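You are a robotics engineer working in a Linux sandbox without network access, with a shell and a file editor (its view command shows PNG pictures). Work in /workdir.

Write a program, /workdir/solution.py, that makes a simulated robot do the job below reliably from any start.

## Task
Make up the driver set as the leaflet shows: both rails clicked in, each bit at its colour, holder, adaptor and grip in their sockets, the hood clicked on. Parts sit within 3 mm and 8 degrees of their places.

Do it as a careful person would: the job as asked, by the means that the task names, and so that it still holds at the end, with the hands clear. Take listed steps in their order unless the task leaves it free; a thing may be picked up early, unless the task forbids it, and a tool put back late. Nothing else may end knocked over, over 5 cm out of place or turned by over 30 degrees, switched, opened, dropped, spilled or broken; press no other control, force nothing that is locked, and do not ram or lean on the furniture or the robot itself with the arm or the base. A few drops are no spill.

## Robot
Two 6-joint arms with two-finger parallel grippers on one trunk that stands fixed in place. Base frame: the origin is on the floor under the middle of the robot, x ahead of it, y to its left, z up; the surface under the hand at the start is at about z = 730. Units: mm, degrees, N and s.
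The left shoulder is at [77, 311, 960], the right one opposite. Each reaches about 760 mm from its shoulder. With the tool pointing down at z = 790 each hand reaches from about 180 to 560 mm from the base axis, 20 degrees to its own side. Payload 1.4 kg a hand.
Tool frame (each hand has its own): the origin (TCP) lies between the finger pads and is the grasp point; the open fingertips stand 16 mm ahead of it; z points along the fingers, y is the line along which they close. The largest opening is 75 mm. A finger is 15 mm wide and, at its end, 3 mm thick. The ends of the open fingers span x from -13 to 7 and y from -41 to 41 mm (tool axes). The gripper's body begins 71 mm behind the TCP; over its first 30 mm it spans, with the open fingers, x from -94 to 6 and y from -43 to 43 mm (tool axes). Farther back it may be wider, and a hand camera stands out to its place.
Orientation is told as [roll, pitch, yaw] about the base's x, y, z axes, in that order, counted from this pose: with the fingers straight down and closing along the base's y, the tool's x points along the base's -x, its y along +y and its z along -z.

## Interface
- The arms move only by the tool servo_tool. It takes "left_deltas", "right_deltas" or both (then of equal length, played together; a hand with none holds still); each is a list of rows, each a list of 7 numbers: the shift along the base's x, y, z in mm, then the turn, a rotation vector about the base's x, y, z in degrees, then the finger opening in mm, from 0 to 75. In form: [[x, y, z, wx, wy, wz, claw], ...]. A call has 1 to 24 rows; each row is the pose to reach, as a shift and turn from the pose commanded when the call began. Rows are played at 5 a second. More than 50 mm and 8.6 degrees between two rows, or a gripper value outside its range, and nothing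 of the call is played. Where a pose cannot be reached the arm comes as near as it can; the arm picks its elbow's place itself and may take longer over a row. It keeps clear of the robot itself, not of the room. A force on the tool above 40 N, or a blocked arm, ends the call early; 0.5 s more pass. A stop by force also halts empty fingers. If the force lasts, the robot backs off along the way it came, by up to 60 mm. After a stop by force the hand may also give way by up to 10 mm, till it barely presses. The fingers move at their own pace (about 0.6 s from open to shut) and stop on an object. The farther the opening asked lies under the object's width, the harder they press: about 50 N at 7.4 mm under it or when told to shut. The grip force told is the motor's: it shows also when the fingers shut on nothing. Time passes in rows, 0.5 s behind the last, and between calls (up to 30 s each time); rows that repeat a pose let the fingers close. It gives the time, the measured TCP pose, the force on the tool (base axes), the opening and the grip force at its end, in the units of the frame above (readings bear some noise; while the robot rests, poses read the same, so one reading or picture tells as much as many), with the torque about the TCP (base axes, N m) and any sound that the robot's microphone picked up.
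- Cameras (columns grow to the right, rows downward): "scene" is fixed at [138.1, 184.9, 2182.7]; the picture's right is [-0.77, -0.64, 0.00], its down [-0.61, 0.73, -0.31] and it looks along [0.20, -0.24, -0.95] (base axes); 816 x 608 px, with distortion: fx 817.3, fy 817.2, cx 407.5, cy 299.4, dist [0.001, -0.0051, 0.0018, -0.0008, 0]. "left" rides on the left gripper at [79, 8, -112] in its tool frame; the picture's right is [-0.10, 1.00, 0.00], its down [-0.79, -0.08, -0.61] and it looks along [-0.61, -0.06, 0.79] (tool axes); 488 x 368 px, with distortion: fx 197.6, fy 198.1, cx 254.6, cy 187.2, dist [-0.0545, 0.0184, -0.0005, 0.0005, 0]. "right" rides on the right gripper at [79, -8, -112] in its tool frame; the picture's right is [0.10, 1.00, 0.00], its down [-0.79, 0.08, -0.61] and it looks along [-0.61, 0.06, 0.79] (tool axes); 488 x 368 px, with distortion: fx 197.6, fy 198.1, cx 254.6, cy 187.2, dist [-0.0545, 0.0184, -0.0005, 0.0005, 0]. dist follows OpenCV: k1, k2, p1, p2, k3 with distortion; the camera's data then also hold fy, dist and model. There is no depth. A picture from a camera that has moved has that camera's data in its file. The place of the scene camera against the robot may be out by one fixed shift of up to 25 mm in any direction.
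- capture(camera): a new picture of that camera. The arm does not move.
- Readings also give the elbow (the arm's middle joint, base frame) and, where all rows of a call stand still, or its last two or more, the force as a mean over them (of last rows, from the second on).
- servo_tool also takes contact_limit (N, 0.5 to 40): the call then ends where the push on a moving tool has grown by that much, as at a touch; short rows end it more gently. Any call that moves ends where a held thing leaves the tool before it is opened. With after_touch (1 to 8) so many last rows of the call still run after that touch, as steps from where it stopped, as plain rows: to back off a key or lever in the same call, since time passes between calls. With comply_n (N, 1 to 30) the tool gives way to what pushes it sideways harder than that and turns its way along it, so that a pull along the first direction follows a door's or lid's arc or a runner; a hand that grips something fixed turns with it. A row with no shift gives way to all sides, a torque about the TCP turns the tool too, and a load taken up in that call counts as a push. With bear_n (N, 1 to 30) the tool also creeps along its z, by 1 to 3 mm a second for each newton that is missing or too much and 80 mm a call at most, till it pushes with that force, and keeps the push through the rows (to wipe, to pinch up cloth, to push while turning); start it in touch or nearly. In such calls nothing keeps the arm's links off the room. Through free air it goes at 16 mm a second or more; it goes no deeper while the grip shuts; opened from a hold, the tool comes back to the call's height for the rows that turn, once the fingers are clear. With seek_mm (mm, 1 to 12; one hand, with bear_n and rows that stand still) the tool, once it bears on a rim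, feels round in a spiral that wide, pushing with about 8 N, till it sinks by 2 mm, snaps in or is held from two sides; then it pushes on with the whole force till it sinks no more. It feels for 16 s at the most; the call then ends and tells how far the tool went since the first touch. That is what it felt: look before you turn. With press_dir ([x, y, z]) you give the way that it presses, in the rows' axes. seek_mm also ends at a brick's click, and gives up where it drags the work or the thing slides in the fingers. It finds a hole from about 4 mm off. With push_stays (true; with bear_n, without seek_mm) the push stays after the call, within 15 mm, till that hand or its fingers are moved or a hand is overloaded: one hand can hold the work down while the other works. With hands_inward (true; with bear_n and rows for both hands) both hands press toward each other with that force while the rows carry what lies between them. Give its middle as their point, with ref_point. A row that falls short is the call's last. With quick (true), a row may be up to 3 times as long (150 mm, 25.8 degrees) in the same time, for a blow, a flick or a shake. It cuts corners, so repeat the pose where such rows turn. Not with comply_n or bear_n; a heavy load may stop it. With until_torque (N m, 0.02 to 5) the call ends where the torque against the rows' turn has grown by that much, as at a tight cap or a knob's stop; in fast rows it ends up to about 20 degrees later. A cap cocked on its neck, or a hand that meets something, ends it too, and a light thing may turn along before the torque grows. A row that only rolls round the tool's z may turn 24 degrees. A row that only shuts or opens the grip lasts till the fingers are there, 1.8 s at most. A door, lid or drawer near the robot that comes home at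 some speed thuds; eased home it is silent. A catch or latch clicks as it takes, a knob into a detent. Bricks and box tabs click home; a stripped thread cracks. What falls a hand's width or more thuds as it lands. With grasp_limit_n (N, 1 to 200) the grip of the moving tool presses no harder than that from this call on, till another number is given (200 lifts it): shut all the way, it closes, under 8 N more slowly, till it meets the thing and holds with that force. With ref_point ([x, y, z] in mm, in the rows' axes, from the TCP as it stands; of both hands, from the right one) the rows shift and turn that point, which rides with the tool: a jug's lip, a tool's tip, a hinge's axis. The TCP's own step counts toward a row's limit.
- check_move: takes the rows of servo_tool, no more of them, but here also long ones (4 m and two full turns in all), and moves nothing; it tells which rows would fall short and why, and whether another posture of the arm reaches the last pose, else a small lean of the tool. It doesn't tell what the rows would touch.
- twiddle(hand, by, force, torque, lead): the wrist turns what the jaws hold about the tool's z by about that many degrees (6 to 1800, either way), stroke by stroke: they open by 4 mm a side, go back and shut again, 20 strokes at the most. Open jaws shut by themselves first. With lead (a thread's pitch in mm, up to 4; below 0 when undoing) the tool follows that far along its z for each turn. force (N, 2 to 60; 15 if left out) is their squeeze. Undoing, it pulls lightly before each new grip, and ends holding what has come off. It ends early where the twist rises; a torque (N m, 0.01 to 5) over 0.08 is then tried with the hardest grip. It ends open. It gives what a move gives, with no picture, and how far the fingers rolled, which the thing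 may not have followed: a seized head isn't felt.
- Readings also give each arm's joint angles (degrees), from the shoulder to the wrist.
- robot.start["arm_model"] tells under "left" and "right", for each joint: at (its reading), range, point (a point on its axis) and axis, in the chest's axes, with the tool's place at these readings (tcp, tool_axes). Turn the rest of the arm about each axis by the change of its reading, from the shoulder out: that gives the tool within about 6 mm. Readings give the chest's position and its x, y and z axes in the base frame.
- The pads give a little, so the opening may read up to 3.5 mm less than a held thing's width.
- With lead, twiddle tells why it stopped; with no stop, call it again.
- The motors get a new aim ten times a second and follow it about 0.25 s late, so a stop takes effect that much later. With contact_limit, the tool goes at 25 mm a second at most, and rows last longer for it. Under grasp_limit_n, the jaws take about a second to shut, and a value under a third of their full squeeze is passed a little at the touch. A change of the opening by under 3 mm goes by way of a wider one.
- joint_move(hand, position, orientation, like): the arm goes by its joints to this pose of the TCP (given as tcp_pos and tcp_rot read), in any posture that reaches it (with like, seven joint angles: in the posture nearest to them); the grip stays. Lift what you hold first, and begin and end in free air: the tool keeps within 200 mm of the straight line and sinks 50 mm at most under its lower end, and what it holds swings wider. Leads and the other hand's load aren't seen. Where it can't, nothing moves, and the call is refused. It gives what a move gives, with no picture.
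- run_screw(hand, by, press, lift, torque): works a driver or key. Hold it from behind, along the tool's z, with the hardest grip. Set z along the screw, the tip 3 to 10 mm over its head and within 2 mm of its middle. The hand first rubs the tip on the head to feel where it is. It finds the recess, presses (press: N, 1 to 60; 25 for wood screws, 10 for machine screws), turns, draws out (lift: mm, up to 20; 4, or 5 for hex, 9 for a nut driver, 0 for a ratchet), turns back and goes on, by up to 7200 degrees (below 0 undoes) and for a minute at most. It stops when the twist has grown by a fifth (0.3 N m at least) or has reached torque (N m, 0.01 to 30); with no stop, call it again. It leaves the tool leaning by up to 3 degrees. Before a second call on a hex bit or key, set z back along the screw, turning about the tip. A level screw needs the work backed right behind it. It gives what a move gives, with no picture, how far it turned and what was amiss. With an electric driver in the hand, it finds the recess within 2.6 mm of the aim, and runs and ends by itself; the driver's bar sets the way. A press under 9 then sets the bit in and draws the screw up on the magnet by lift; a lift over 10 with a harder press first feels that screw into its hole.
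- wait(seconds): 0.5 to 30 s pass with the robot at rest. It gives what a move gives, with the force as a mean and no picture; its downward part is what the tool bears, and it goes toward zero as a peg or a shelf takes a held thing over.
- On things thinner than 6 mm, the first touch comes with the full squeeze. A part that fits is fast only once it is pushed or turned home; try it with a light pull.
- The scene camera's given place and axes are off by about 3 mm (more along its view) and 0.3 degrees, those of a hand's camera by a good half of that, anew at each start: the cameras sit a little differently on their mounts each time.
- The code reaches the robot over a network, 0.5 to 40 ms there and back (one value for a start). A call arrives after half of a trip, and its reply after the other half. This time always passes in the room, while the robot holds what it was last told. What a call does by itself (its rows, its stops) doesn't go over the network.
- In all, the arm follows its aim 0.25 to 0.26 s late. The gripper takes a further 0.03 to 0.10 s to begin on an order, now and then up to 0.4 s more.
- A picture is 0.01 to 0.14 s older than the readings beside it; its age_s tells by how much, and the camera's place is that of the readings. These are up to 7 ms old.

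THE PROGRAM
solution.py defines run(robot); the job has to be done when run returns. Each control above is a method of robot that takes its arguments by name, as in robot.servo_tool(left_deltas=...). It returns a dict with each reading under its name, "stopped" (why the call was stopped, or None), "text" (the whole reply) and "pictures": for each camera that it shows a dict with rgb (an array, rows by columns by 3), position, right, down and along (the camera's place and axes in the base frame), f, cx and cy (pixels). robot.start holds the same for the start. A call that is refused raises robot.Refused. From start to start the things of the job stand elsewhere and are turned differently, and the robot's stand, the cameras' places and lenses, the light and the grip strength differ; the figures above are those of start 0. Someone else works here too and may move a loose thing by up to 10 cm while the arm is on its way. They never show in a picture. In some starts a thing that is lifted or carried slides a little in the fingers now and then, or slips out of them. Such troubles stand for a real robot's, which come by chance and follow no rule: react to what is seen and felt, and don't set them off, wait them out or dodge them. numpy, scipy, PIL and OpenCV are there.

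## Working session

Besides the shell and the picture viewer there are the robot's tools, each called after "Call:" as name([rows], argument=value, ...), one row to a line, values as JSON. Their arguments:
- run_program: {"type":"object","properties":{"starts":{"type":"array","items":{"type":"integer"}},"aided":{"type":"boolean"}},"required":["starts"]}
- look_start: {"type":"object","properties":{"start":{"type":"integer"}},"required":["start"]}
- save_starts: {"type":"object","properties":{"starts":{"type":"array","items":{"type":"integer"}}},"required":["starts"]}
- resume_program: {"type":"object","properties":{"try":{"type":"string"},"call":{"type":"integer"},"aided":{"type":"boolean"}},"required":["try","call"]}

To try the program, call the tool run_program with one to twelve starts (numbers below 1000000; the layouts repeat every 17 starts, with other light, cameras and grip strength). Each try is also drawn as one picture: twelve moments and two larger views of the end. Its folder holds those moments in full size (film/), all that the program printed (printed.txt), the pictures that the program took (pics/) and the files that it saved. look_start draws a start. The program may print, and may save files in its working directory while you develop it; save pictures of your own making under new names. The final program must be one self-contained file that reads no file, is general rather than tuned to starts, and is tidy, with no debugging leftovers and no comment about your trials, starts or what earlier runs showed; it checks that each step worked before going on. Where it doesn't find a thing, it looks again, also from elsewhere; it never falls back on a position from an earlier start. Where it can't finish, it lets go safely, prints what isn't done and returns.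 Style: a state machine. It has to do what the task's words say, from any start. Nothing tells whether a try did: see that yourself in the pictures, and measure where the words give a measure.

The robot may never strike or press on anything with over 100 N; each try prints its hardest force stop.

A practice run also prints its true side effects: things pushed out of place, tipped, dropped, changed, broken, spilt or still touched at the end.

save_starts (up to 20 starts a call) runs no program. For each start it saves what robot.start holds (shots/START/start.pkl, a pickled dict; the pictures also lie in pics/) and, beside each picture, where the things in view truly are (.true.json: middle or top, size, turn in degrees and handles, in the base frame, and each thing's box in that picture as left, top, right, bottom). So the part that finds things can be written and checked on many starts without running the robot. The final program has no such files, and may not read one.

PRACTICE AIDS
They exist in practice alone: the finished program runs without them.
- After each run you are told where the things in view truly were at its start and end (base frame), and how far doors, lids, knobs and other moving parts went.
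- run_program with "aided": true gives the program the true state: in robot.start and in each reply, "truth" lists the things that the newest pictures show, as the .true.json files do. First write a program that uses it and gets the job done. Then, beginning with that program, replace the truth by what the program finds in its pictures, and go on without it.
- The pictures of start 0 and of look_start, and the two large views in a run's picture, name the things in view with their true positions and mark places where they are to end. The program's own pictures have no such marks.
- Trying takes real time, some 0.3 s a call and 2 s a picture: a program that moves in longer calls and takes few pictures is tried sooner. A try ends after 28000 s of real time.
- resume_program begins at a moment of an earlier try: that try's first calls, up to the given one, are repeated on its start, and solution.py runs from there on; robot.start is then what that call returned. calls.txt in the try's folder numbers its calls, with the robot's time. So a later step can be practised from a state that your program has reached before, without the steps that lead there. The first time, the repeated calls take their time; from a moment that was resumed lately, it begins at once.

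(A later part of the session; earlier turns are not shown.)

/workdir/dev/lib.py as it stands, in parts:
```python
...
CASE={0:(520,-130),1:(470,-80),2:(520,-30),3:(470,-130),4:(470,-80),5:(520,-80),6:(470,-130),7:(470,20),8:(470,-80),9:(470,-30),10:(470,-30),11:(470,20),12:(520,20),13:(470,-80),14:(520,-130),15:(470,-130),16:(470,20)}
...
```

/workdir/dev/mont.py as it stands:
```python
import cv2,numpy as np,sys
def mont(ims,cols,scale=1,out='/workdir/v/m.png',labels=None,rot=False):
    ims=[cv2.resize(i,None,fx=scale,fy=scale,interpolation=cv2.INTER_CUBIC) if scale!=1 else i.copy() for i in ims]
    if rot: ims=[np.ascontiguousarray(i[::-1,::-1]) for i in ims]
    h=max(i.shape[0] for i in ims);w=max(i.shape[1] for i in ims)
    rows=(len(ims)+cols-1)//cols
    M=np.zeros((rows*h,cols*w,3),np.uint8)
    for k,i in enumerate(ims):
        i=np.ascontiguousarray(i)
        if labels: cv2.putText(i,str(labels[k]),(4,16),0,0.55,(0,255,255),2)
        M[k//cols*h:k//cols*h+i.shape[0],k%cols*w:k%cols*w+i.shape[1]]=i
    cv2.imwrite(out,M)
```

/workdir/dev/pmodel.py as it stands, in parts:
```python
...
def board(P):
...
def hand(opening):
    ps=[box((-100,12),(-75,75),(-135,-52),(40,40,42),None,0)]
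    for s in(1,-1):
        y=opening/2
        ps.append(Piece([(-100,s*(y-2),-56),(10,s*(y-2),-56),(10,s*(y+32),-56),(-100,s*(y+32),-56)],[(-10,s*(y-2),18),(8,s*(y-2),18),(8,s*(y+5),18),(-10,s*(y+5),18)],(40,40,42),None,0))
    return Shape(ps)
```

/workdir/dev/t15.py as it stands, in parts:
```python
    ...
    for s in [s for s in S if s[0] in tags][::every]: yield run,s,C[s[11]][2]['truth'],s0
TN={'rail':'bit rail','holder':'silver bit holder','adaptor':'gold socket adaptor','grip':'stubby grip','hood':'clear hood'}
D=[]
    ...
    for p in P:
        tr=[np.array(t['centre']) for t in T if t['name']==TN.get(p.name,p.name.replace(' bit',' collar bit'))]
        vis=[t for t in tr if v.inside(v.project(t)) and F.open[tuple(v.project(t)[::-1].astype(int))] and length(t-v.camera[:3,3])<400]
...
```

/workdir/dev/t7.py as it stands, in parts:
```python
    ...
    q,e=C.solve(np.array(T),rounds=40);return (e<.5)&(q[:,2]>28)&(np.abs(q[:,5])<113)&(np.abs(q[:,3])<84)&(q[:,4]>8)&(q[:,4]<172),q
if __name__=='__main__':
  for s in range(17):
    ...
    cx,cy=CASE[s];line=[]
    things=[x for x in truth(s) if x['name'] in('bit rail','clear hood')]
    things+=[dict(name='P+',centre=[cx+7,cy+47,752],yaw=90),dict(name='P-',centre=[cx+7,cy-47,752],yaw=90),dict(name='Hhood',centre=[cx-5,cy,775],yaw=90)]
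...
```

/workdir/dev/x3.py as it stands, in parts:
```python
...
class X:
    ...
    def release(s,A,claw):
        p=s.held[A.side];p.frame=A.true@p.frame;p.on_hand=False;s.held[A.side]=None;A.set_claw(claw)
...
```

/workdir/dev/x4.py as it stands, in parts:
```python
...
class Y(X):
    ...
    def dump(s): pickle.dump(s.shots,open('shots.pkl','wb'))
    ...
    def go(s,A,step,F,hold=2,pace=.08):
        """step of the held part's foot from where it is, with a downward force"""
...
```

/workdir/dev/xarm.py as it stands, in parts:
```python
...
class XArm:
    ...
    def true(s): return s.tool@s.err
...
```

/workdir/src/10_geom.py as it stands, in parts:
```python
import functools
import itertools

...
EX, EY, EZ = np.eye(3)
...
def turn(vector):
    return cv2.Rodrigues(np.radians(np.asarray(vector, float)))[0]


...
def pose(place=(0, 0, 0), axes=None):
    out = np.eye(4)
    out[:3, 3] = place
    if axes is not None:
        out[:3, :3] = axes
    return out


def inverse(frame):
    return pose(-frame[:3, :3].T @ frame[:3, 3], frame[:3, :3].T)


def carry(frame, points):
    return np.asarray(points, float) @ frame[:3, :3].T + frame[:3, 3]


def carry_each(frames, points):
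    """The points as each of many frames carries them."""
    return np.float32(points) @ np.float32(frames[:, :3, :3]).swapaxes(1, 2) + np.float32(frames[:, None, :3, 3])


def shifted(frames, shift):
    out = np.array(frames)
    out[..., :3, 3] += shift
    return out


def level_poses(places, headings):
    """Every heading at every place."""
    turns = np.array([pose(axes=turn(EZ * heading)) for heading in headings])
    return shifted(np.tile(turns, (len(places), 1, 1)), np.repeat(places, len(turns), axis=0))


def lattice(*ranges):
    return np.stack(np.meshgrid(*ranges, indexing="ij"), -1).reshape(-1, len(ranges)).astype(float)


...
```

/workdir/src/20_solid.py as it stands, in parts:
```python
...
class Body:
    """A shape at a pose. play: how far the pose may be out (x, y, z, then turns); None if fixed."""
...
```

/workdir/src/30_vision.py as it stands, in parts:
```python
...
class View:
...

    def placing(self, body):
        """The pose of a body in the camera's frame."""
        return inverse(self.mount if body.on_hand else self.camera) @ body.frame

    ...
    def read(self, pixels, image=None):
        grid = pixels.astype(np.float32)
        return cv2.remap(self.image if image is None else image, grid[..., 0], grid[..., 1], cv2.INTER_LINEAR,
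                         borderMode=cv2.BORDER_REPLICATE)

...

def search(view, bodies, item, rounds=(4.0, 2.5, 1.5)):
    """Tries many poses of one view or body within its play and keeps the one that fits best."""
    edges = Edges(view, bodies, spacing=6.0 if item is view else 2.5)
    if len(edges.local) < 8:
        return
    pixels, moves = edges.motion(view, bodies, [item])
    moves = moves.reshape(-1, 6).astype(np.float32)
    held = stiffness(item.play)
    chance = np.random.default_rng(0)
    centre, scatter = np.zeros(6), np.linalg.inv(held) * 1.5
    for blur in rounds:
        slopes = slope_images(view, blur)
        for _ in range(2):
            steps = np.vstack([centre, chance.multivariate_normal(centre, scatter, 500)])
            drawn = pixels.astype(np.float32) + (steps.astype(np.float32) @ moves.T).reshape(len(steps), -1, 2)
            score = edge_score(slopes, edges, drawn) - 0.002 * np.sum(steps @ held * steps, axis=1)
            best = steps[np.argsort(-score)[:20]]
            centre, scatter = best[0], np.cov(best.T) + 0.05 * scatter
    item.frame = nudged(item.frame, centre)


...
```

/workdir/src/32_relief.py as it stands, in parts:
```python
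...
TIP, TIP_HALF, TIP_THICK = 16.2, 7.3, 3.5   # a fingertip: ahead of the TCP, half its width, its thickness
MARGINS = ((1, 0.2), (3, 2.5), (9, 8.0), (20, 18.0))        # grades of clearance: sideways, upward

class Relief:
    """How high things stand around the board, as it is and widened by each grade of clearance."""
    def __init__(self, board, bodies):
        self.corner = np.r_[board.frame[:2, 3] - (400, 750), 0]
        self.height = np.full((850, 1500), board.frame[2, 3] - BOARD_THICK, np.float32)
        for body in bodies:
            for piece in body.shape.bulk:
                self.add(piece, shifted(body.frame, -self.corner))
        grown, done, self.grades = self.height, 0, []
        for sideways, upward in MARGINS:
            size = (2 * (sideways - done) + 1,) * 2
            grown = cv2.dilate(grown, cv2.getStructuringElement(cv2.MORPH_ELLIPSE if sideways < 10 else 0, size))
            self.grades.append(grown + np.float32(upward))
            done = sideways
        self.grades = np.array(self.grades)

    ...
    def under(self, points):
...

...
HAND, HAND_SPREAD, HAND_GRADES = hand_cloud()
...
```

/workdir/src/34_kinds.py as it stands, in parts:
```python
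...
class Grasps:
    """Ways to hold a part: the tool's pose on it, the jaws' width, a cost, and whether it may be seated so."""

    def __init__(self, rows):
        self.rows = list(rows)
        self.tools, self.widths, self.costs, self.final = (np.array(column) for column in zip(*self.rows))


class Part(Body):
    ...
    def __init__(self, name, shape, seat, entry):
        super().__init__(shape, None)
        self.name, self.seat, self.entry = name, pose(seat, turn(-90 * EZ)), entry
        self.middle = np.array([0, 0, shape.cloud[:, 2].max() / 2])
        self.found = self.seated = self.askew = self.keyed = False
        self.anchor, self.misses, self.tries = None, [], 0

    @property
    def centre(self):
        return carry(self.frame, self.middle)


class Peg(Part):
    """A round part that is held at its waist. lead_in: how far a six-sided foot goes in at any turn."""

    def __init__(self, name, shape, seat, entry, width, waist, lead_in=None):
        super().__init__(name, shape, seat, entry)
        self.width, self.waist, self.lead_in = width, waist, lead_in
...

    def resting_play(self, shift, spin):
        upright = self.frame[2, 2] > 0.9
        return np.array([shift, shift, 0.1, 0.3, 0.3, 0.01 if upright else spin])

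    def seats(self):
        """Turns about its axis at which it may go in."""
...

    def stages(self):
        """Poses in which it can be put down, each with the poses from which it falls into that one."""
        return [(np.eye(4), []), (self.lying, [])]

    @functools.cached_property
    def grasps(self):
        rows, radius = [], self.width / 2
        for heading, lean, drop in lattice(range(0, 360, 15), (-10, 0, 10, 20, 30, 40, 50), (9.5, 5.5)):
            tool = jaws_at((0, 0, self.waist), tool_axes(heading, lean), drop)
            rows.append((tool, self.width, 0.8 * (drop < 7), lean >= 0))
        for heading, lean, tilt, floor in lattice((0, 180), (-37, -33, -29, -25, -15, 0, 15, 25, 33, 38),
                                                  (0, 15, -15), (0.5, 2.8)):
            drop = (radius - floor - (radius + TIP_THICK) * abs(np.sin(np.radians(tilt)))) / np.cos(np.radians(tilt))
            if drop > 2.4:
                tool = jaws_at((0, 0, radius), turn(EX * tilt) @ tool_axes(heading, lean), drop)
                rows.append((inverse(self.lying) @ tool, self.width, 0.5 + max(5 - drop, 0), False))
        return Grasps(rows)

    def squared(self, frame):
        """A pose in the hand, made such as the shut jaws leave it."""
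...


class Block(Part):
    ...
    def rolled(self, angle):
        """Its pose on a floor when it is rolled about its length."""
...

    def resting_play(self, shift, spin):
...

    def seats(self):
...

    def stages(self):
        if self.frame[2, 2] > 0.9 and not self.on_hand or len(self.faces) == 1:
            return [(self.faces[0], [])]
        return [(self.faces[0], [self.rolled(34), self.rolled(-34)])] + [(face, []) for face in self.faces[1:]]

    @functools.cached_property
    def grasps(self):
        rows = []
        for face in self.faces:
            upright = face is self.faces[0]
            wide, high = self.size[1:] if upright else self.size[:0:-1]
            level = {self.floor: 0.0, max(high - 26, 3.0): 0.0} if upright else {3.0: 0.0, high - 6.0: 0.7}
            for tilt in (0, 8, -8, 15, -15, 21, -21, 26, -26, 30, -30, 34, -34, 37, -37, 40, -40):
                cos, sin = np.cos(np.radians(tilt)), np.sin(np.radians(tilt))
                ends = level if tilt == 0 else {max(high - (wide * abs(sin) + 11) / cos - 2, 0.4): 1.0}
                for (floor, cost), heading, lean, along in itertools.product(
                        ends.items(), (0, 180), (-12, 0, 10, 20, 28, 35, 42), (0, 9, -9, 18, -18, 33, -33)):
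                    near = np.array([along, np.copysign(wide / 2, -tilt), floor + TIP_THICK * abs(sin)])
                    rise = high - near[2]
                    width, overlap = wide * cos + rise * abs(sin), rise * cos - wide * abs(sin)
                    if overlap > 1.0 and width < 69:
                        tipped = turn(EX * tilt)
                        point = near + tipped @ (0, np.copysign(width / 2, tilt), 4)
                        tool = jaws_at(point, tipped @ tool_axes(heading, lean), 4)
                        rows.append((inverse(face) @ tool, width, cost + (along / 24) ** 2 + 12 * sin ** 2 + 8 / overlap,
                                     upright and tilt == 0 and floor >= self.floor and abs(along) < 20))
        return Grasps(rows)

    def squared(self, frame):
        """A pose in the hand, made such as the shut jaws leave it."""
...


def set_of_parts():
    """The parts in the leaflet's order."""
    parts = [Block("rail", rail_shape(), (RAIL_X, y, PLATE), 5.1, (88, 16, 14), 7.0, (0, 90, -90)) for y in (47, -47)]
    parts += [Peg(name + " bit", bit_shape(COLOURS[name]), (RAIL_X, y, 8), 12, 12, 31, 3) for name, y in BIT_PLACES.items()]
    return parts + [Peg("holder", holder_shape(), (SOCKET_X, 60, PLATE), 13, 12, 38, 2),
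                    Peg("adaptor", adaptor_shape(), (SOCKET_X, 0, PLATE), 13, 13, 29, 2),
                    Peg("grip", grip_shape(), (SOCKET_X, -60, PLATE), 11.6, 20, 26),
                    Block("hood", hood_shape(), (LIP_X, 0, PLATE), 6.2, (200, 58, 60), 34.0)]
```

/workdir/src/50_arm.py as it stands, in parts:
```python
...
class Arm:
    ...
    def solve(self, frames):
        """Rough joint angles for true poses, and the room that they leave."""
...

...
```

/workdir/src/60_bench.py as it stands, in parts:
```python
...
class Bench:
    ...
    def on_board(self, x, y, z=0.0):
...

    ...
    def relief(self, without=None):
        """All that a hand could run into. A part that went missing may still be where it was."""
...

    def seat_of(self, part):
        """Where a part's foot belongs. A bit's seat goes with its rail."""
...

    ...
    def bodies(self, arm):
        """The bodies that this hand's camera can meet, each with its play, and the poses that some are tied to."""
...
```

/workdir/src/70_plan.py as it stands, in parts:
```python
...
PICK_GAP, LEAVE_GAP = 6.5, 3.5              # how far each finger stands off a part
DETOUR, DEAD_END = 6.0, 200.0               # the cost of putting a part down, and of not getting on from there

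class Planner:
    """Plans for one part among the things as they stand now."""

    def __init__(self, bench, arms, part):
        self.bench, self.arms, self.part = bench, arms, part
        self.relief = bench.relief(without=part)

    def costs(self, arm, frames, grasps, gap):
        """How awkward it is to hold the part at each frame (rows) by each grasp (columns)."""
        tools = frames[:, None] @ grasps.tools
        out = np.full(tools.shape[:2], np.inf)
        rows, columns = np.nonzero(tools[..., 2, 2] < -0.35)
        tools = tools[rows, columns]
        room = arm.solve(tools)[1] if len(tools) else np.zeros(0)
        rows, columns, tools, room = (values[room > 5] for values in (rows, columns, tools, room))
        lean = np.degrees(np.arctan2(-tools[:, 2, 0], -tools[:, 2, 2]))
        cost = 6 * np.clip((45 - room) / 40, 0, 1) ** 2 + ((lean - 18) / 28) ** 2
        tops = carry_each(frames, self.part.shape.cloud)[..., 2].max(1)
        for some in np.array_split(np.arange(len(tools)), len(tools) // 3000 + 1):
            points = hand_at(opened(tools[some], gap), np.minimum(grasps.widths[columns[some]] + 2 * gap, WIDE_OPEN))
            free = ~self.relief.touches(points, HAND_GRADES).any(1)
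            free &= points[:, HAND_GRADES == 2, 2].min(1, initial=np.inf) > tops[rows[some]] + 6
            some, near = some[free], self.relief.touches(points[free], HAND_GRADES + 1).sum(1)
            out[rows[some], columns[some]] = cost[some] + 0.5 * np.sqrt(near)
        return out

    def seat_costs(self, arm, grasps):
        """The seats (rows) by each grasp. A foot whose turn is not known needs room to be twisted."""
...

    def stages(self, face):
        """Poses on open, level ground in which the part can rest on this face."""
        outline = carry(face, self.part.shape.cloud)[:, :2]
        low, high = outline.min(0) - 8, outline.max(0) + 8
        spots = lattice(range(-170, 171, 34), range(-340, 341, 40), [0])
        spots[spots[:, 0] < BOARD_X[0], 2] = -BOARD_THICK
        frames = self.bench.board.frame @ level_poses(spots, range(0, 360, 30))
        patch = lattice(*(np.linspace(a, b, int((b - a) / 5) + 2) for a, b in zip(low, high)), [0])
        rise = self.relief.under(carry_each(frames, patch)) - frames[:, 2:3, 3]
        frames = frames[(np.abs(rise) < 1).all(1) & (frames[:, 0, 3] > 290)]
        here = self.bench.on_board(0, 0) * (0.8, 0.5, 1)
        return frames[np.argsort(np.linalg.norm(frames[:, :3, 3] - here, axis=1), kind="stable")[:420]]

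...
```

```bash
cd /workdir; python3 - <<'E'
import re
def sub(f,a,b,n=1):
    s=open(f).read();assert s.count(a)>=1,(f,a);open(f,'w').write(s.replace(a,b) if n==0 else s.replace(a,b,n))
sub('src/10_geom.py','import functools\n','import copy\nimport enum\nimport functools\n')
s=open('src/20_solid.py').read().rstrip('\n')
open('src/20_solid.py','w').write(s+'''

    def backdrop(self):
        """A stand-in that only hides what lies behind it."""
        return Body(self.shape, self.frame, None, self.on_hand, False)
''')
sub('src/30_vision.py','''    def placing(self, body):''','''    def fixed(self):
        view = copy.copy(self)
        view.play = None
        return view

    def placing(self, body):''')
sub('src/30_vision.py','def search(view, bodies, item, rounds=(4.0, 2.5, 1.5)):','def search(view, bodies, item, rounds=(4.0, 2.5, 1.5), seed=0):')
sub('src/30_vision.py','default_rng(0)','default_rng(seed)')
f='src/34_kinds.py'
sub(f,'''    """Ways to hold a part: the tool's pose on it, the jaws' width, a cost, and whether it may be seated so."""

    def __init__(self, rows):
        self.rows = list(rows)
        self.tools, self.widths, self.costs, self.final = (np.array(column) for column in zip(*self.rows))
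''','''    """Ways to hold a part: the tool's pose on it, the jaws' width, a cost, whether the part may be seated
    so, and whether this is one of the plain ways that are reckoned with for taking it anew."""

    def __init__(self, rows):
        self.rows = list(rows)
        self.tools, self.widths, self.costs, self.final, self.plain = (np.array(column) for column in zip(*self.rows))

    def only(self, chosen):
        return Grasps(itertools.compress(self.rows, chosen))
''')
sub(f,'''        self.anchor, self.misses, self.tries = None, [], 0
''','''        self.anchor = self.rail = self.lead_in = None
        self.misses, self.tries = [], 0
''')
sub(f,'''        return carry(self.frame, self.middle)

''','''        return carry(self.frame, self.middle)

    def held_by(self, tool, final):
        """The grasp that the jaws end in when they shut at this pose on the part."""
        frame = self.squared(inverse(tool))
        return inverse(frame), self.breadth(frame), 0.0, final, False

''')
sub(f,'''    def resting_play(self, shift, spin):
        upright = self.frame[2, 2] > 0.9
        return np.array([shift, shift, 0.1, 0.3, 0.3, 0.01 if upright else spin])
''','''    def resting_play(self, frame, shift, spin):
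        return np.array([shift, shift, 0.1, 0.3, 0.3, 0.01 if frame[2, 2] > 0.9 else spin])

    def breadth(self, frame):
        return self.width
''')
sub(f,'''        """Poses in which it can be put down, each with the poses from which it falls into that one."""
        return [(np.eye(4), []), (self.lying, [])]
''','''        """Poses in which it can rest, each with a pose from which it comes to rest so when it is let go."""
        return [(np.eye(4), np.eye(4)), (self.lying, self.lying)]
''')
sub(f,'0.8 * (drop < 7), lean >= 0))','0.8 * (drop < 7), lean >= 0, drop > 7))')
sub(f,'0.5 + max(5 - drop, 0), False))','0.5 + max(5 - drop, 0), False, tilt == 0))')
sub(f,'''    def resting_play(self, shift, spin):
        return np.array([shift, shift, 0.1, 0.1, 0.1, spin * 50 / self.size[0]])
''','''    def resting_play(self, frame, shift, spin):
        return np.array([shift, shift, 0.1, 0.1, 0.1, spin * 50 / self.size[0]])

    def breadth(self, frame):
        """How wide it is between the jaws at this pose in the hand."""
        return self.size[1 + int(abs(frame[1, 2]) > abs(frame[1, 1]))]
''')
sub(f,'''        if self.frame[2, 2] > 0.9 and not self.on_hand or len(self.faces) == 1:
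            return [(self.faces[0], [])]
        return [(self.faces[0], [self.rolled(34), self.rolled(-34)])] + [(face, []) for face in self.faces[1:]]
''','''        tipping = [(self.faces[0], self.rolled(roll)) for roll in (34, -34)[:len(self.faces) - 1]]
        return [(face, face) for face in self.faces] + tipping
''')
sub(f,'''                                     upright and tilt == 0 and floor >= self.floor and abs(along) < 20))''',
'''                                     upright and tilt == 0 and floor >= self.floor and abs(along) < 20,
                                     tilt == 0 and along == 0))''')
sub(f,'''    return parts + [Peg("holder"''','''    for number, bit in enumerate(parts[2:]):
        bit.rail = parts[number // 4]
    return parts + [Peg("holder"''')

f='src/70_plan.py'
s=open(f).read();s=s[:s.index('    def stages(self, face):')]
s+='''    def floors(self, rest):
        """Level poses on open ground at which the part has room to rest like this."""
        outline = carry(rest, self.part.shape.cloud)[:, :2]
        low, high = outline.min(0) - 8, outline.max(0) + 8
        spots = lattice(range(-170, 171, 34), range(-340, 341, 40), [0])
        spots[spots[:, 0] < BOARD_X[0], 2] = -BOARD_THICK
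        frames = self.bench.board.frame @ level_poses(spots, range(0, 360, 30))
        patch = lattice(*(np.linspace(a, b, int((b - a) / 5) + 2) for a, b in zip(low, high)), [0])
        rise = self.relief.under(carry_each(frames, patch)) - frames[:, 2:3, 3]
        frames = frames[(np.abs(rise) < 1).all(1) & (frames[:, 0, 3] > NEAREST_FLOOR)]
        central = self.bench.on_board(0, 0) * (0.8, 0.5, 1)
        return frames[np.argsort(np.linalg.norm(frames[:, :3, 3] - central, axis=1), kind="stable")[:420]]

    def detours(self, firsts, stages, regrasps):
        """Poses to let the part go at, how it rests then, and for each arm's grasps the cost of all that follows."""
        floors = [self.floors(rest) for rest, _ in stages]
        rests, releases = (np.concatenate([floor @ stage[k] for floor, stage in zip(floors, stages)]) for k in (0, 1))
        releases = shifted(releases, EZ)
        extra = DETOUR + 4 * np.abs(rests - releases)[:, :3, :3].max((1, 2))
        plain = self.part.grasps.only(self.part.grasps.plain)
        takes = {arm: self.costs(arm, rests, plain, PICK_GAP) + plain.costs for arm in self.arms}
        puts = {arm: self.costs(arm, releases, plain, LEAVE_GAP) for arm in self.arms if regrasps > 1}
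        ahead = {arm: self.seat_costs(arm, plain).min(0) for arm in self.arms}
        for _ in range(regrasps):
            left = extra + np.min([(takes[arm] + ahead[arm]).min(1, initial=DEAD_END) for arm in self.arms], axis=0)
            ahead = {arm: np.minimum(ahead[arm], (puts[arm] + left[:, None]).min(0)) for arm in puts}
        return releases, rests, {arm: self.costs(arm, releases, grasps, LEAVE_GAP) + left[:, None]
                                 for arm, grasps in firsts.items()}

    def best_way(self, firsts, spent):
        """The cheapest way into the seat that begins with one of these grasps."""
        best, stages = None, self.part.stages()
        level = [stage for stage in stages if stage[0][2, 2] > 0.9]
        for regrasps, good_enough in ((0, DETOUR + 5), (1, 2 * DETOUR + 14), (3, 0)):
            if regrasps:
                releases, rests, tables = self.detours(firsts, level if regrasps == 1 else stages, regrasps)
            else:
                releases = self.bench.seat_of(self.part) @ self.part.seats()
                rests, tables = [None] * len(releases), {arm: self.seat_costs(arm, firsts[arm]) for arm in firsts}
            for arm, table in tables.items():
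                total = table + spent[arm]
                if total.min(initial=np.inf) < (best.cost if best else np.inf):
                    row, column = np.unravel_index(total.argmin(), total.shape)
                    best = Way(total.min(), arm, column, releases[row], rests[row])
            if best and best.cost < good_enough:
                break
        return best

    def pick(self):
        """The arm and the grasp with which to take the part from where it rests, if there are any."""
        grasps, choices, firsts, spent = self.part.grasps, {}, {}, {}
        for arm in self.arms:
            cost = self.costs(arm, self.part.frame[None], grasps, PICK_GAP)[0] + grasps.costs + arm.parked * 0.7
            for side, tool in self.part.misses:
                cost += 3 * (side == arm.side) * (np.abs(grasps.tools - tool)[:, :3, :3].max((1, 2)) < 0.25)
            chosen = np.isfinite(cost) & (np.argsort(np.argsort(cost)) < 200)
            if chosen.any():
                choices[arm], spent[arm] = grasps.only(chosen).rows, cost[chosen]
                firsts[arm] = Grasps(self.part.held_by(row[0], row[3]) for row in choices[arm])
        way = self.best_way(firsts, spent) if firsts else None
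        self.way = way  #D
        return way and (way.arm, choices[way.arm][way.grasp])

    def delivery(self, arm, final):
        """Where to take the part that this arm holds."""
        grasp = inverse(self.part.frame), self.part.breadth(self.part.frame), 0.0, final, False
        return self.best_way({arm: Grasps([grasp])}, {arm: 0.0})
'''
s=s.replace('''

class Planner:''','''NEAREST_FLOOR = 290.0                       # nothing is put down nearer to the robot than this

Way = collections.namedtuple("Way", "cost arm grasp release rest")     # rest is None if it ends in the seat


class Planner:''',1)
open(f,'w').write(s)
sub('src/10_geom.py','import copy\n','import collections\nimport copy\n')
E
cat > src/05_dev.py <<'E'
import sys; sys.path.insert(0, "/workdir/dev"); from hooks import log, shot, wrap, finish  #D
E
cat > dev/hooks.py <<'E'
import pickle,os,time,numpy as np
from rig import Rig
S=dict(out=None,rig=None,shots=None,t0=time.time(),quiet=False)
def fmt(a):
    if isinstance(a,np.ndarray): return '['+' '.join('%.1f'%x if abs(x)>=1.5 else '%.2f'%x for x in a.ravel())+']'
    if isinstance(a,(float,np.floating)): return '%.2f'%a
    return str(a)
def log(*a):
    if S['quiet']: return
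    r=S['rig'];line=('%d '%r.n if r else '')+' '.join(fmt(x) for x in a)
    if S['out']: print(line,file=S['out'],flush=True)
    else: print(line)
def wrap(robot):
    if hasattr(robot,'replay'): S['rig']=robot;return robot
    S['rig']=Rig(robot);S['out']=open('out.txt','w');S['shots']=open('shots.pkl','wb');return S['rig']
def shot(arm,view,bodies,placed):
    if S['out'] or S.get('verbose'): log('  look',arm.side[0],'LOST' if not placed else '','m',view.match,'n',int(view.seen),'a',view.attempt,('held %.2f'%arm.load.match) if arm.load is not None else '')
    if S['shots']:
        pickle.dump(dict(n=S['rig'].n,side=arm.side,frame=view.frame,mount=view.mount,opening=arm.opening,placed=placed,prior=arm.true,fixed=[b.frame for b in bodies[:3]],parts=[(b.name,b.frame,b.on_hand,b.used,b.seen,b.match) for b in bodies[4:]]),S['shots']);S['shots'].flush()
def finish(): log('END cpu %.0f real %.0f'%(time.process_time(),time.time()-S['t0']))
E
cat > dev/rig.py <<'E'
# development only: a robot wrapper that logs all calls, and one that plays them back
import pickle,os
class Rig:
    def __init__(s,robot):
        s.robot=robot;s.start=robot.start;s.Refused=robot.Refused;s.f=open('calls.pkl','wb');s.n=0
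        pickle.dump(('start',{},dict(robot.start)),s.f)
    def __getattr__(s,name):
        if name.startswith('__') or name=='replay': raise AttributeError(name)
        def call(**kw):
            s.n+=1
            try: o=getattr(s.robot,name)(**kw)
            except s.Refused as e:
                pickle.dump((name,kw,{'refused':str(e)}),s.f);s.f.flush();raise
            pickle.dump((name,kw,dict(o)),s.f);s.f.flush();return o
        return call
def load(p):
    out=[]
    with open(p,'rb') as f:
        while True:
            try: out.append(pickle.load(f))
            except (EOFError,pickle.UnpicklingError): return out
class Halt(BaseException): pass
class Replay:
    replay=True
    class Refused(Exception): pass
    def __init__(s,run,stop=10**9): s.C=load(f'/workdir/runs/{run}/calls.pkl');s.start=s.C[0][2];s.n=0;s.stop=stop
    def __getattr__(s,name):
        if name.startswith('__'): raise AttributeError(name)
        def call(**kw):
            if s.n>=s.stop or s.n+1>=len(s.C): raise Halt('end at %d'%s.n)
            if s.C[s.n+1][0]!=name: raise Halt('diverged at %d: %s, was %s'%(s.n+1,name,s.C[s.n+1][0]))
            s.n+=1;o=s.C[s.n][2]
            if 'refused' in o: raise s.Refused(o['refused'])
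            return o
        return call
E
cat > build.py <<'E'
import glob,sys
text=''.join(open(f).read() for f in sorted(glob.glob('/workdir/src/*.py')))
if 'final' in sys.argv: text=''.join(l for l in text.splitlines(True) if not l.rstrip().endswith('#D'))
open('/workdir/solution.py','w').write(text);compile(text,'solution.py','exec');print(len(text.splitlines()),'lines')
E
cat dev/t7.py | head -20
cat > dev/t17.py <<'E'
# plans on the true layouts
from lib import *
def truth(s):
    T={}
    for f in glob.glob(f'/workdir/shots/{s}/pics/*.true.json'):
        d=json.load(open(f));d=d['things'] if isinstance(d,dict) else d
        for t in d: T[(t['name'],round(t['centre'][0]/10),round(t['centre'][1]/10))]=t
    return list(T.values())
TN={'rail':'bit rail','holder':'silver bit holder','adaptor':'gold socket adaptor','grip':'stubby grip','hood':'clear hood'}
def tname(p): return TN.get(p.name,p.name.replace(' bit',' collar bit'))
if __name__=='__main__':
    for s in (4,8,15): print([t for t in truth(s) if t['name'] in('bit rail','stubby grip')])
E
cd dev; python3 t17.py
```

```text
from lib import *
def truth(s):
    T={}
    out=[]
    for c in('scene','left','right'):
        t=json.load(open(f'/workdir/shots/{s}/pics/000_{c}.true.json'))
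        t=t if isinstance(t,list) else t.get('things',t)
        for x in t:
            if not any(y['name']==x['name'] and y['centre']==x['centre'] for y in out if 'centre' in y) and 'centre' in x: out.append(x)
    return out
def feas(C,T):
    q,e=C.solve(np.array(T),rounds=40);return (e<.5)&(q[:,2]>28)&(np.abs(q[:,5])<113)&(np.abs(q[:,3])<84)&(q[:,4]>8)&(q[:,4]<172),q
if __name__=='__main__':
  for s in range(17):
    st=pickle.load(open(f'/workdir/shots/{s}/start.pkl','rb'));CH={c:Chain(st,c) for c in('left','right')}
    cx,cy=CASE[s];line=[]
    things=[x for x in truth(s) if x['name'] in('bit rail','clear hood')]
    things+=[dict(name='P+',centre=[cx+7,cy+47,752],yaw=90),dict(name='P-',centre=[cx+7,cy-47,752],yaw=90),dict(name='Hhood',centre=[cx-5,cy,775],yaw=90)]
    for x in things:
        hood='hood' in x['name'];res=[]
[{'name': 'stubby grip', 'centre': [365.0, -507.0, 740.0], 'size': [20.0, 20.0, 50.0], 'yaw': 1.0, 'tilt': 90, 'foot_top_z': [726.0, 754.0]}, {'name': 'bit rail', 'centre': [570.0, -20.0, 747.0], 'size': [88.0, 16.0, 14.0], 'yaw': -90.0, 'tilt': 0, 'foot_top_z': [740.0, 754.0], 'box': [77, 221, 112, 231]}, {'name': 'bit rail', 'centre': [639.0, -223.0, 747.0], 'size': [88.0, 16.0, 14.0], 'yaw': 40.0, 'tilt': 0, 'foot_top_z': [740.0, 754.0], 'box': [31, 235, 68, 252]}]
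[{'name': 'stubby grip', 'centre': [379.0, -408.0, 765.0], 'size': [20.0, 20.0, 50.0], 'yaw': 50.0, 'tilt': 0, 'foot_top_z': [740.0, 790.0]}, {'name': 'bit rail', 'centre': [673.0, -21.0, 738.0], 'size': [88.0, 16.0, 14.0], 'yaw': -92.0, 'tilt': 90, 'foot_top_z': [730.0, 746.0]}, {'name': 'bit rail', 'centre': [605.0, -118.0, 747.0], 'size': [88.0, 16.0, 14.0], 'yaw': -56.0, 'tilt': 0, 'foot_top_z': [740.0, 754.0], 'box': [101, 203, 128, 226]}]
[{'name': 'stubby grip', 'centre': [390.0, -457.0, 765.0], 'size': [20.0, 20.0, 50.0], 'yaw': 102.0, 'tilt': 0, 'foot_top_z': [740.0, 790.0]}, {'name': 'bit rail', 'centre': [643.0, -64.0, 747.0], 'size': [88.0, 16.0, 14.0], 'yaw': -132.0, 'tilt': 0, 'foot_top_z': [740.0, 754.0]}, {'name': 'bit rail', 'centre': [663.0, -157.0, 743.0], 'size': [88.0, 16.0, 14.0], 'yaw': 104.0, 'tilt': 19, 'foot_top_z': [730.0, 756.0]}]
```

```bash
cd /workdir; cat > dev/t17.py <<'E'
# plans on the true layouts
from lib import *
from t7 import truth
import hooks;hooks.S['quiet']=True
TN={'rail':'bit rail','holder':'silver bit holder','adaptor':'gold socket adaptor','grip':'stubby grip','hood':'clear hood'}
def tname(p): return TN.get(p.name,p.name.replace(' bit',' collar bit'))
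class R:
    def __init__(s,st): s.start=st
def setup(s,flip=1):
    st=pickle.load(open(f'/workdir/shots/{s}/start.pkl','rb'));B=Bench();c=CASE[s]+(740,);T=truth(s)
    B.board.frame=B.case.frame=pose(c);lf=[t for t in T if 'leaf' in t['name']];B.leaflet.frame=pose((c[0]+225,c[1],730));B.ground=Relief(B.board,[B.board,B.case,B.leaflet])
    for p in B.parts:
        t=[t for t in T if t['name']==tname(p)]
        if not t: print('no',p.name);continue
        t=t[0];T.remove(t);tilt=t.get('tilt',0)
        ax=turn(EZ*t['yaw'])@(turn(EX*tilt*(flip if tilt>45 else 1)) if isinstance(p,Block) else turn(EY*tilt))
        if 0<tilt<45 and ax[0,2]<0: ax=turn(EZ*t['yaw'])@turn(-EX*tilt)
        p.frame=pose(np.array(t['centre'])-ax@p.middle,ax);p.found=True;p.keyed=bool(p.lead_in) and p.name!='adaptor'
        if p.keyed: p.frame=pose(p.frame[:3,3],turn(-90*EZ))
    return B,[Arm(R(st),k) for k in('left','right')]
def desc(T): return 'l%d t%d'%(np.degrees(np.arctan2(-T[2,0],-T[2,2])),np.degrees(np.arcsin(T[2,1])))
if __name__=='__main__':
  for s in eval(sys.argv[1]):
    B,arms=setup(s,int(sys.argv[2]) if len(sys.argv)>2 else 1);out=[];t0=time.time()
    for p in B.parts:
        if p.frame is None: continue
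        o=p.name[:3]+':'
        for k in range(5):
            P=Planner(B,arms,p);r=P.pick()
            if not r: o+='NO PICK';break
            arm,g=r;T=p.frame@g[0];c=P.way.cost
            for a in arms: a.parked=a is not arm
            p.frame=p.squared(inverse(g[0]));p.on_hand=True
            w=P.delivery(arm,g[3])
            if not w: o+='NO DELIV';break
            U=w.release@inverse(p.frame)
            o+=('%s%d'%(arm.side[0].upper(),c))+('(%s r%d>%s r%d)'%(desc(T),arm.solve(T)[1],desc(U),arm.solve(U)[1]) if c>7 else '');p.on_hand=False
            if w.rest is None: p.frame=w.release;p.seated=True;break
            p.frame=w.rest;o+='@%d,%d '%tuple(w.rest[:2,3]-CASE[s])
        out.append(o)
    print(s,'%.0fs'%(time.time()-t0),' '.join(out),flush=True)
E
cd dev; (python3 t17.py 'range(0,17,2)' > /tmp/a.txt 2>&1 & python3 t17.py 'range(1,17,2)' > /tmp/b.txt 2>&1; wait); cat /tmp/a.txt /tmp/b.txt
```

```text
0 9s rai:R15(l42 t14 r30>l42 t0 r70)@-170,60 R2 rai:R13(l42 t14 r42>l42 t0 r74)@-170,60 R2 red:L1 ora:R2 yel:R1 gre:L6 blu:R1 pur:R3 pin:R1 whi:L6@-136,60 R0 hol:R0 ada:R0 gri:R1 hoo:R11(l19 t20 r20>l20 t0 r121)@-170,60 R0
2 4s rai:L14(l42 t0 r31>l42 t0 r104)@-170,20 L3 rai:L6 red:L0 ora:L1 yel:L1 gre:L1 blu:L1 pur:L2 pin:L3 whi:L4 hol:R1 ada:R0 gri:R1 hoo:R8(l20 t7 r73>l20 t0 r119)@-170,20 R0
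4 47s rai:R12(l28 t-14 r48>l28 t0 r73)@-170,20 R2 rai:R3 red:L0 ora:L0 yel:L1 gre:L1 blu:R1 pur:R2 pin:R1 whi:L6 hol:R0 ada:R0 gri:R206(l14 t0 r123>l14 t0 r111)@-68,-6 R206(l14 t0 r112>l14 t0 r111)@-68,-6 R206(l14 t0 r112>l14 t0 r111)@-68,-6 R206(l14 t0 r112>l14 t0 r111)@-68,-6 R206(l14 t0 r112>l14 t0 r111)@-68,-6  hoo:R0
6 2s rai:L8(l35 t0 r19>l35 t0 r29) rai:R3 red:L1 ora:R1 yel:R0 gre:R2 blu:R0 pur:R1 pin:R0 whi:R7(l40 t0 r10>l40 t0 r104) hol:R0 ada:R0 gri:R1 hoo:R8(l20 t8 r73>l20 t0 r100)@-170,60 R0
8 38s rai:R215(l35 t-29 r25>l35 t0 r113)@-61,20 R208(l20 t0 r114>l20 t0 r118)@-61,20 R208(l20 t0 r114>l20 t0 r118)@-61,20 R208(l20 t0 r114>l20 t0 r118)@-61,20 R208(l20 t0 r114>l20 t0 r118)@-61,20  rai:R11(l28 t14 r42>l27 t0 r45)@-170,180 R2 red:L0 ora:L0 yel:L1 gre:L1 blu:R1 pur:R3 pin:R2 whi:L6 hol:R0 ada:R0 gri:R1 hoo:R8(l20 t8 r60>l20 t0 r103)@-170,20 R0
10 4s rai:L9(l35 t0 r7>l35 t0 r86) rai:R12(l20 t-14 r36>l20 t0 r50)@-170,140 R2 red:L0 ora:L0 yel:L0 gre:L0 blu:L0 pur:L1 pin:L1 whi:L2 hol:R0 ada:R0 gri:R1 hoo:R0
12 4s rai:L22(l20 t-29 r11>l20 t0 r45)@-170,100 L2 rai:R13(l42 t0 r37>l42 t0 r104)@-136,-20 R2 red:L0 ora:L0 yel:L1 gre:L1 blu:L0 pur:L1 pin:L2 whi:L2 hol:R1 ada:R0 gri:R1 hoo:R1
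14 36s rai:R218(l35 t-34 r16>l35 t0 r112)@-129,60 R206(l20 t0 r123>l20 t0 r125)@-129,60 R206(l20 t0 r123>l20 t0 r125)@-129,60 R206(l20 t0 r123>l20 t0 r125)@-129,60 R206(l20 t0 r123>l20 t0 r125)@-129,60  rai:R11(l20 t-14 r60>l20 t0 r61)@-68,140 R5 red:L1 ora:R2 yel:R1 gre:L6 blu:R1 pur:R4 pin:R2 whi:L6@-68,100 R0 hol:R0 ada:R0 gri:R1 hoo:R0
16 3s rai:L12(l35 t14 r35>l35 t0 r106)@-170,-20 L2 rai:R5 red:L0 ora:L0 yel:L0 gre:L0 blu:L0 pur:L0 pin:L1 whi:L1 hol:R1 ada:R0 gri:R1 hoo:R0
1 6s rai:L16(l41 t21 r23>l42 t0 r92)@-170,20 L2 rai:R8(l19 t0 r6>l20 t0 r94) red:L0 ora:L0 yel:L1 gre:L1 blu:R1 pur:R3 pin:R2 whi:L6 hol:R0 ada:R0 gri:R1 hoo:R8(l20 t8 r60>l20 t0 r103)@-170,20 R0
3 2s rai:R4 rai:R3 red:L1 ora:R1 yel:R0 gre:R2 blu:R0 pur:R1 pin:R0 whi:R7(l40 t0 r10>l40 t0 r104) hol:R0 ada:R0 gri:R1 hoo:R0
5 6s rai:R8(l42 t0 r13>l42 t0 r61) rai:R22(l-11 t-29 r21>l-12 t0 r77)@-170,20 R2 red:L1 ora:L2 yel:L2 gre:L2 blu:R1 pur:L6 pin:R8(l40 t0 r7>l40 t0 r119) whi:L6@-136,20 R0 hol:R0 ada:R0 gri:R1 hoo:R8(l20 t-7 r56>l20 t0 r48)@-170,-220 R0
7 45s rai:L16(l20 t-25 r25>l20 t0 r126)@-170,-20 L2 rai:R9(l28 t0 r6>l28 t0 r71) red:L0 ora:L0 yel:L0 gre:L0 blu:L0 pur:L0 pin:L1 whi:L1 hol:R1 ada:R0 gri:R206(l14 t0 r136>l14 t0 r92)@-68,-46 R206(l14 t0 r92>l14 t0 r92)@-68,-46 R206(l14 t0 r92>l14 t0 r92)@-68,-46 R206(l14 t0 r92>l14 t0 r92)@-68,-46 R206(l14 t0 r92>l14 t0 r92)@-68,-46  hoo:R2
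9 2s rai:L4 rai:L9(l42 t0 r8>l42 t0 r69) red:L0 ora:L0 yel:L0 gre:L0 blu:L0 pur:L1 pin:L1 whi:L2 hol:R0 ada:R0 gri:R1 hoo:R6
11 2s rai:R7(l42 t0 r19>l42 t0 r74) rai:L5 red:L0 ora:L0 yel:L0 gre:L0 blu:L0 pur:L0 pin:L1 whi:L1 hol:R1 ada:R0 gri:R1 hoo:R1
13 8s rai:L12(l28 t14 r48>l27 t0 r105)@-170,20 L2 rai:R12(l20 t14 r55>l20 t0 r49)@-170,180 R2 red:L0 ora:L0 yel:L1 gre:L1 blu:R1 pur:R3 pin:R2 whi:L6 hol:R0 ada:R0 gri:R1 hoo:R0
15 33s rai:R5 rai:R212(l19 t45 r57>l19 t0 r119)@-61,60 R208(l20 t0 r115>l20 t0 r119)@-61,60 R208(l20 t0 r115>l20 t0 r119)@-61,60 R208(l20 t0 r115>l20 t0 r119)@-61,60 R208(l20 t0 r115>l20 t0 r119)@-61,60  red:L1 ora:R1 yel:R0 gre:R2 blu:R0 pur:R1 pin:R0 whi:R7(l40 t0 r10>l40 t0 r104) hol:R0 ada:R0 gri:R1 hoo:R0
```

```bash
cd /workdir; python3 - <<'E'
def sub(f,a,b):
    s=open(f).read();assert s.count(a)==1,(f,a);open(f,'w').write(s.replace(a,b))
f='src/70_plan.py'
sub(f,"        tops = carry_each(frames, self.part.shape.cloud)[..., 2].max(1)\n","")
sub(f,"            free &= points[:, HAND_GRADES == 2, 2].min(1, initial=np.inf) > tops[rows[some]] + 6\n","")
f='src/34_kinds.py'
sub(f,"upright and tilt == 0 and floor >= self.floor","upright and floor >= self.floor")
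sub(f,"ends.items(), (0, 180), (-12, 0, 10, 20, 28, 35, 42), (0, 9, -9, 18, -18, 33, -33)):","ends.items(), (0, 180), leans, (0, 9, -9, 18, -18, 33, -33)):")
sub(f,"        rows = []\n        for face in self.faces:","        rows, leans = [], (-12, 0, 10, 20, 28, 35) + (42,) * (self.size[2] < 30)\n        for face in self.faces:")
f='src/32_relief.py'
sub(f,"        for body in bodies:\n","        self.height[:max(int(TRUNK[0] - self.corner[0]), 0)] = TRUNK[1]\n        for body in bodies:\n")
sub(f,"MARGINS = ","TRUNK = 200.0, 850.0                        # how far forward and how high the robot's stand is kept clear\nMARGINS = ")
E
cd dev; cat > /tmp/q.py <<'E'
import sys;sys.path.insert(0,'/workdir/dev')
from t17 import *
for s in range(17):
    print(s,[(t['name'],[int(v) for v in t['centre']]) for t in truth(s) if not any(k in t['name'] for k in('bit','grip','hood','adaptor')) and t['centre'][0]<1000 and abs(t['centre'][1]-CASE[s][1])<700])
E
python3 /tmp/q.py | cut -c1-200;(python3 t17.py '[4,8,15]' > /tmp/a.txt 2>&1 & python3 t17.py '[7,14]' > /tmp/b.txt 2>&1; wait); cat /tmp/a.txt /tmp/b.txt
```

```text
0 []
1 [('driver case', [470, -80, 749]), ('driver set board', [510, -80, 742])]
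2 [('driver case', [520, -30, 749]), ('driver set board', [560, -30, 742])]
3 [('driver case', [470, -130, 749]), ('driver set board', [510, -130, 742])]
4 [('driver case', [470, -80, 749]), ('driver set board', [510, -80, 742])]
5 [('driver case', [520, -80, 749]), ('driver set board', [560, -80, 742])]
6 [('driver case', [470, -130, 749]), ('driver set board', [510, -130, 742])]
7 []
8 [('driver case', [470, -80, 749]), ('driver set board', [510, -80, 742])]
9 [('driver case', [470, -30, 749]), ('driver set board', [510, -30, 742])]
10 []
11 [('driver case', [470, 20, 749]), ('driver set board', [510, 20, 742])]
12 [('driver case', [520, 20, 749]), ('driver set board', [560, 20, 742])]
13 [('driver case', [470, -80, 749]), ('driver set board', [510, -80, 742])]
14 [('driver case', [520, -130, 749])]
15 [('driver case', [470, -130, 749]), ('driver set board', [510, -130, 742])]
16 []
4 17s rai:R12(l28 t-14 r48>l28 t0 r87)@-170,20 R2 rai:R3 red:L0 ora:L0 yel:L1 gre:L1 blu:R1 pur:R2 pin:R1 whi:L5 hol:R0 ada:R0 gri:R20(l14 t0 r123>l14 t0 r94)@-170,-46 R13(l-33 t0 r46>l57 t0 r78)@-68,20 R1 hoo:R0
8 6s rai:R20(l35 t-29 r25>l35 t55 r50)@-170,20 R2 rai:R11(l28 t14 r42>l27 t0 r53)@-170,-260 R2 red:L0 ora:L0 yel:L1 gre:L1 blu:R1 pur:R3 pin:R2 whi:L5 hol:R0 ada:R0 gri:R1 hoo:R1
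15 3s rai:R5 rai:R17(l19 t45 r57>l19 t55 r65)@102,60 R2 red:L1 ora:R1 yel:R0 gre:R2 blu:R0 pur:R1 pin:R0 whi:R3 hol:R0 ada:R0 gri:R1 hoo:R0
7 16s rai:L16(l20 t-25 r25>l20 t0 r95)@-170,-20 L2 rai:R9(l28 t0 r6>l28 t0 r71) red:L0 ora:L0 yel:L0 gre:L0 blu:L0 pur:L0 pin:L1 whi:L1 hol:R1 ada:R0 gri:R20(l14 t0 r136>l14 t0 r88)@-170,-166 R13(l-33 t0 r54>l57 t0 r90)@-68,-20 R1 hoo:R2
14 6s rai:R24(l35 t-34 r16>l35 t55 r35)@-68,-220 R2 rai:R11(l20 t-14 r60>l20 t0 r110)@-170,60 R2 red:L1 ora:R2 yel:R1 gre:R4 blu:R0 pur:R4 pin:R2 whi:R8(l50 t0 r12>l50 t0 r110) hol:R0 ada:R0 gri:R1 hoo:R0
```

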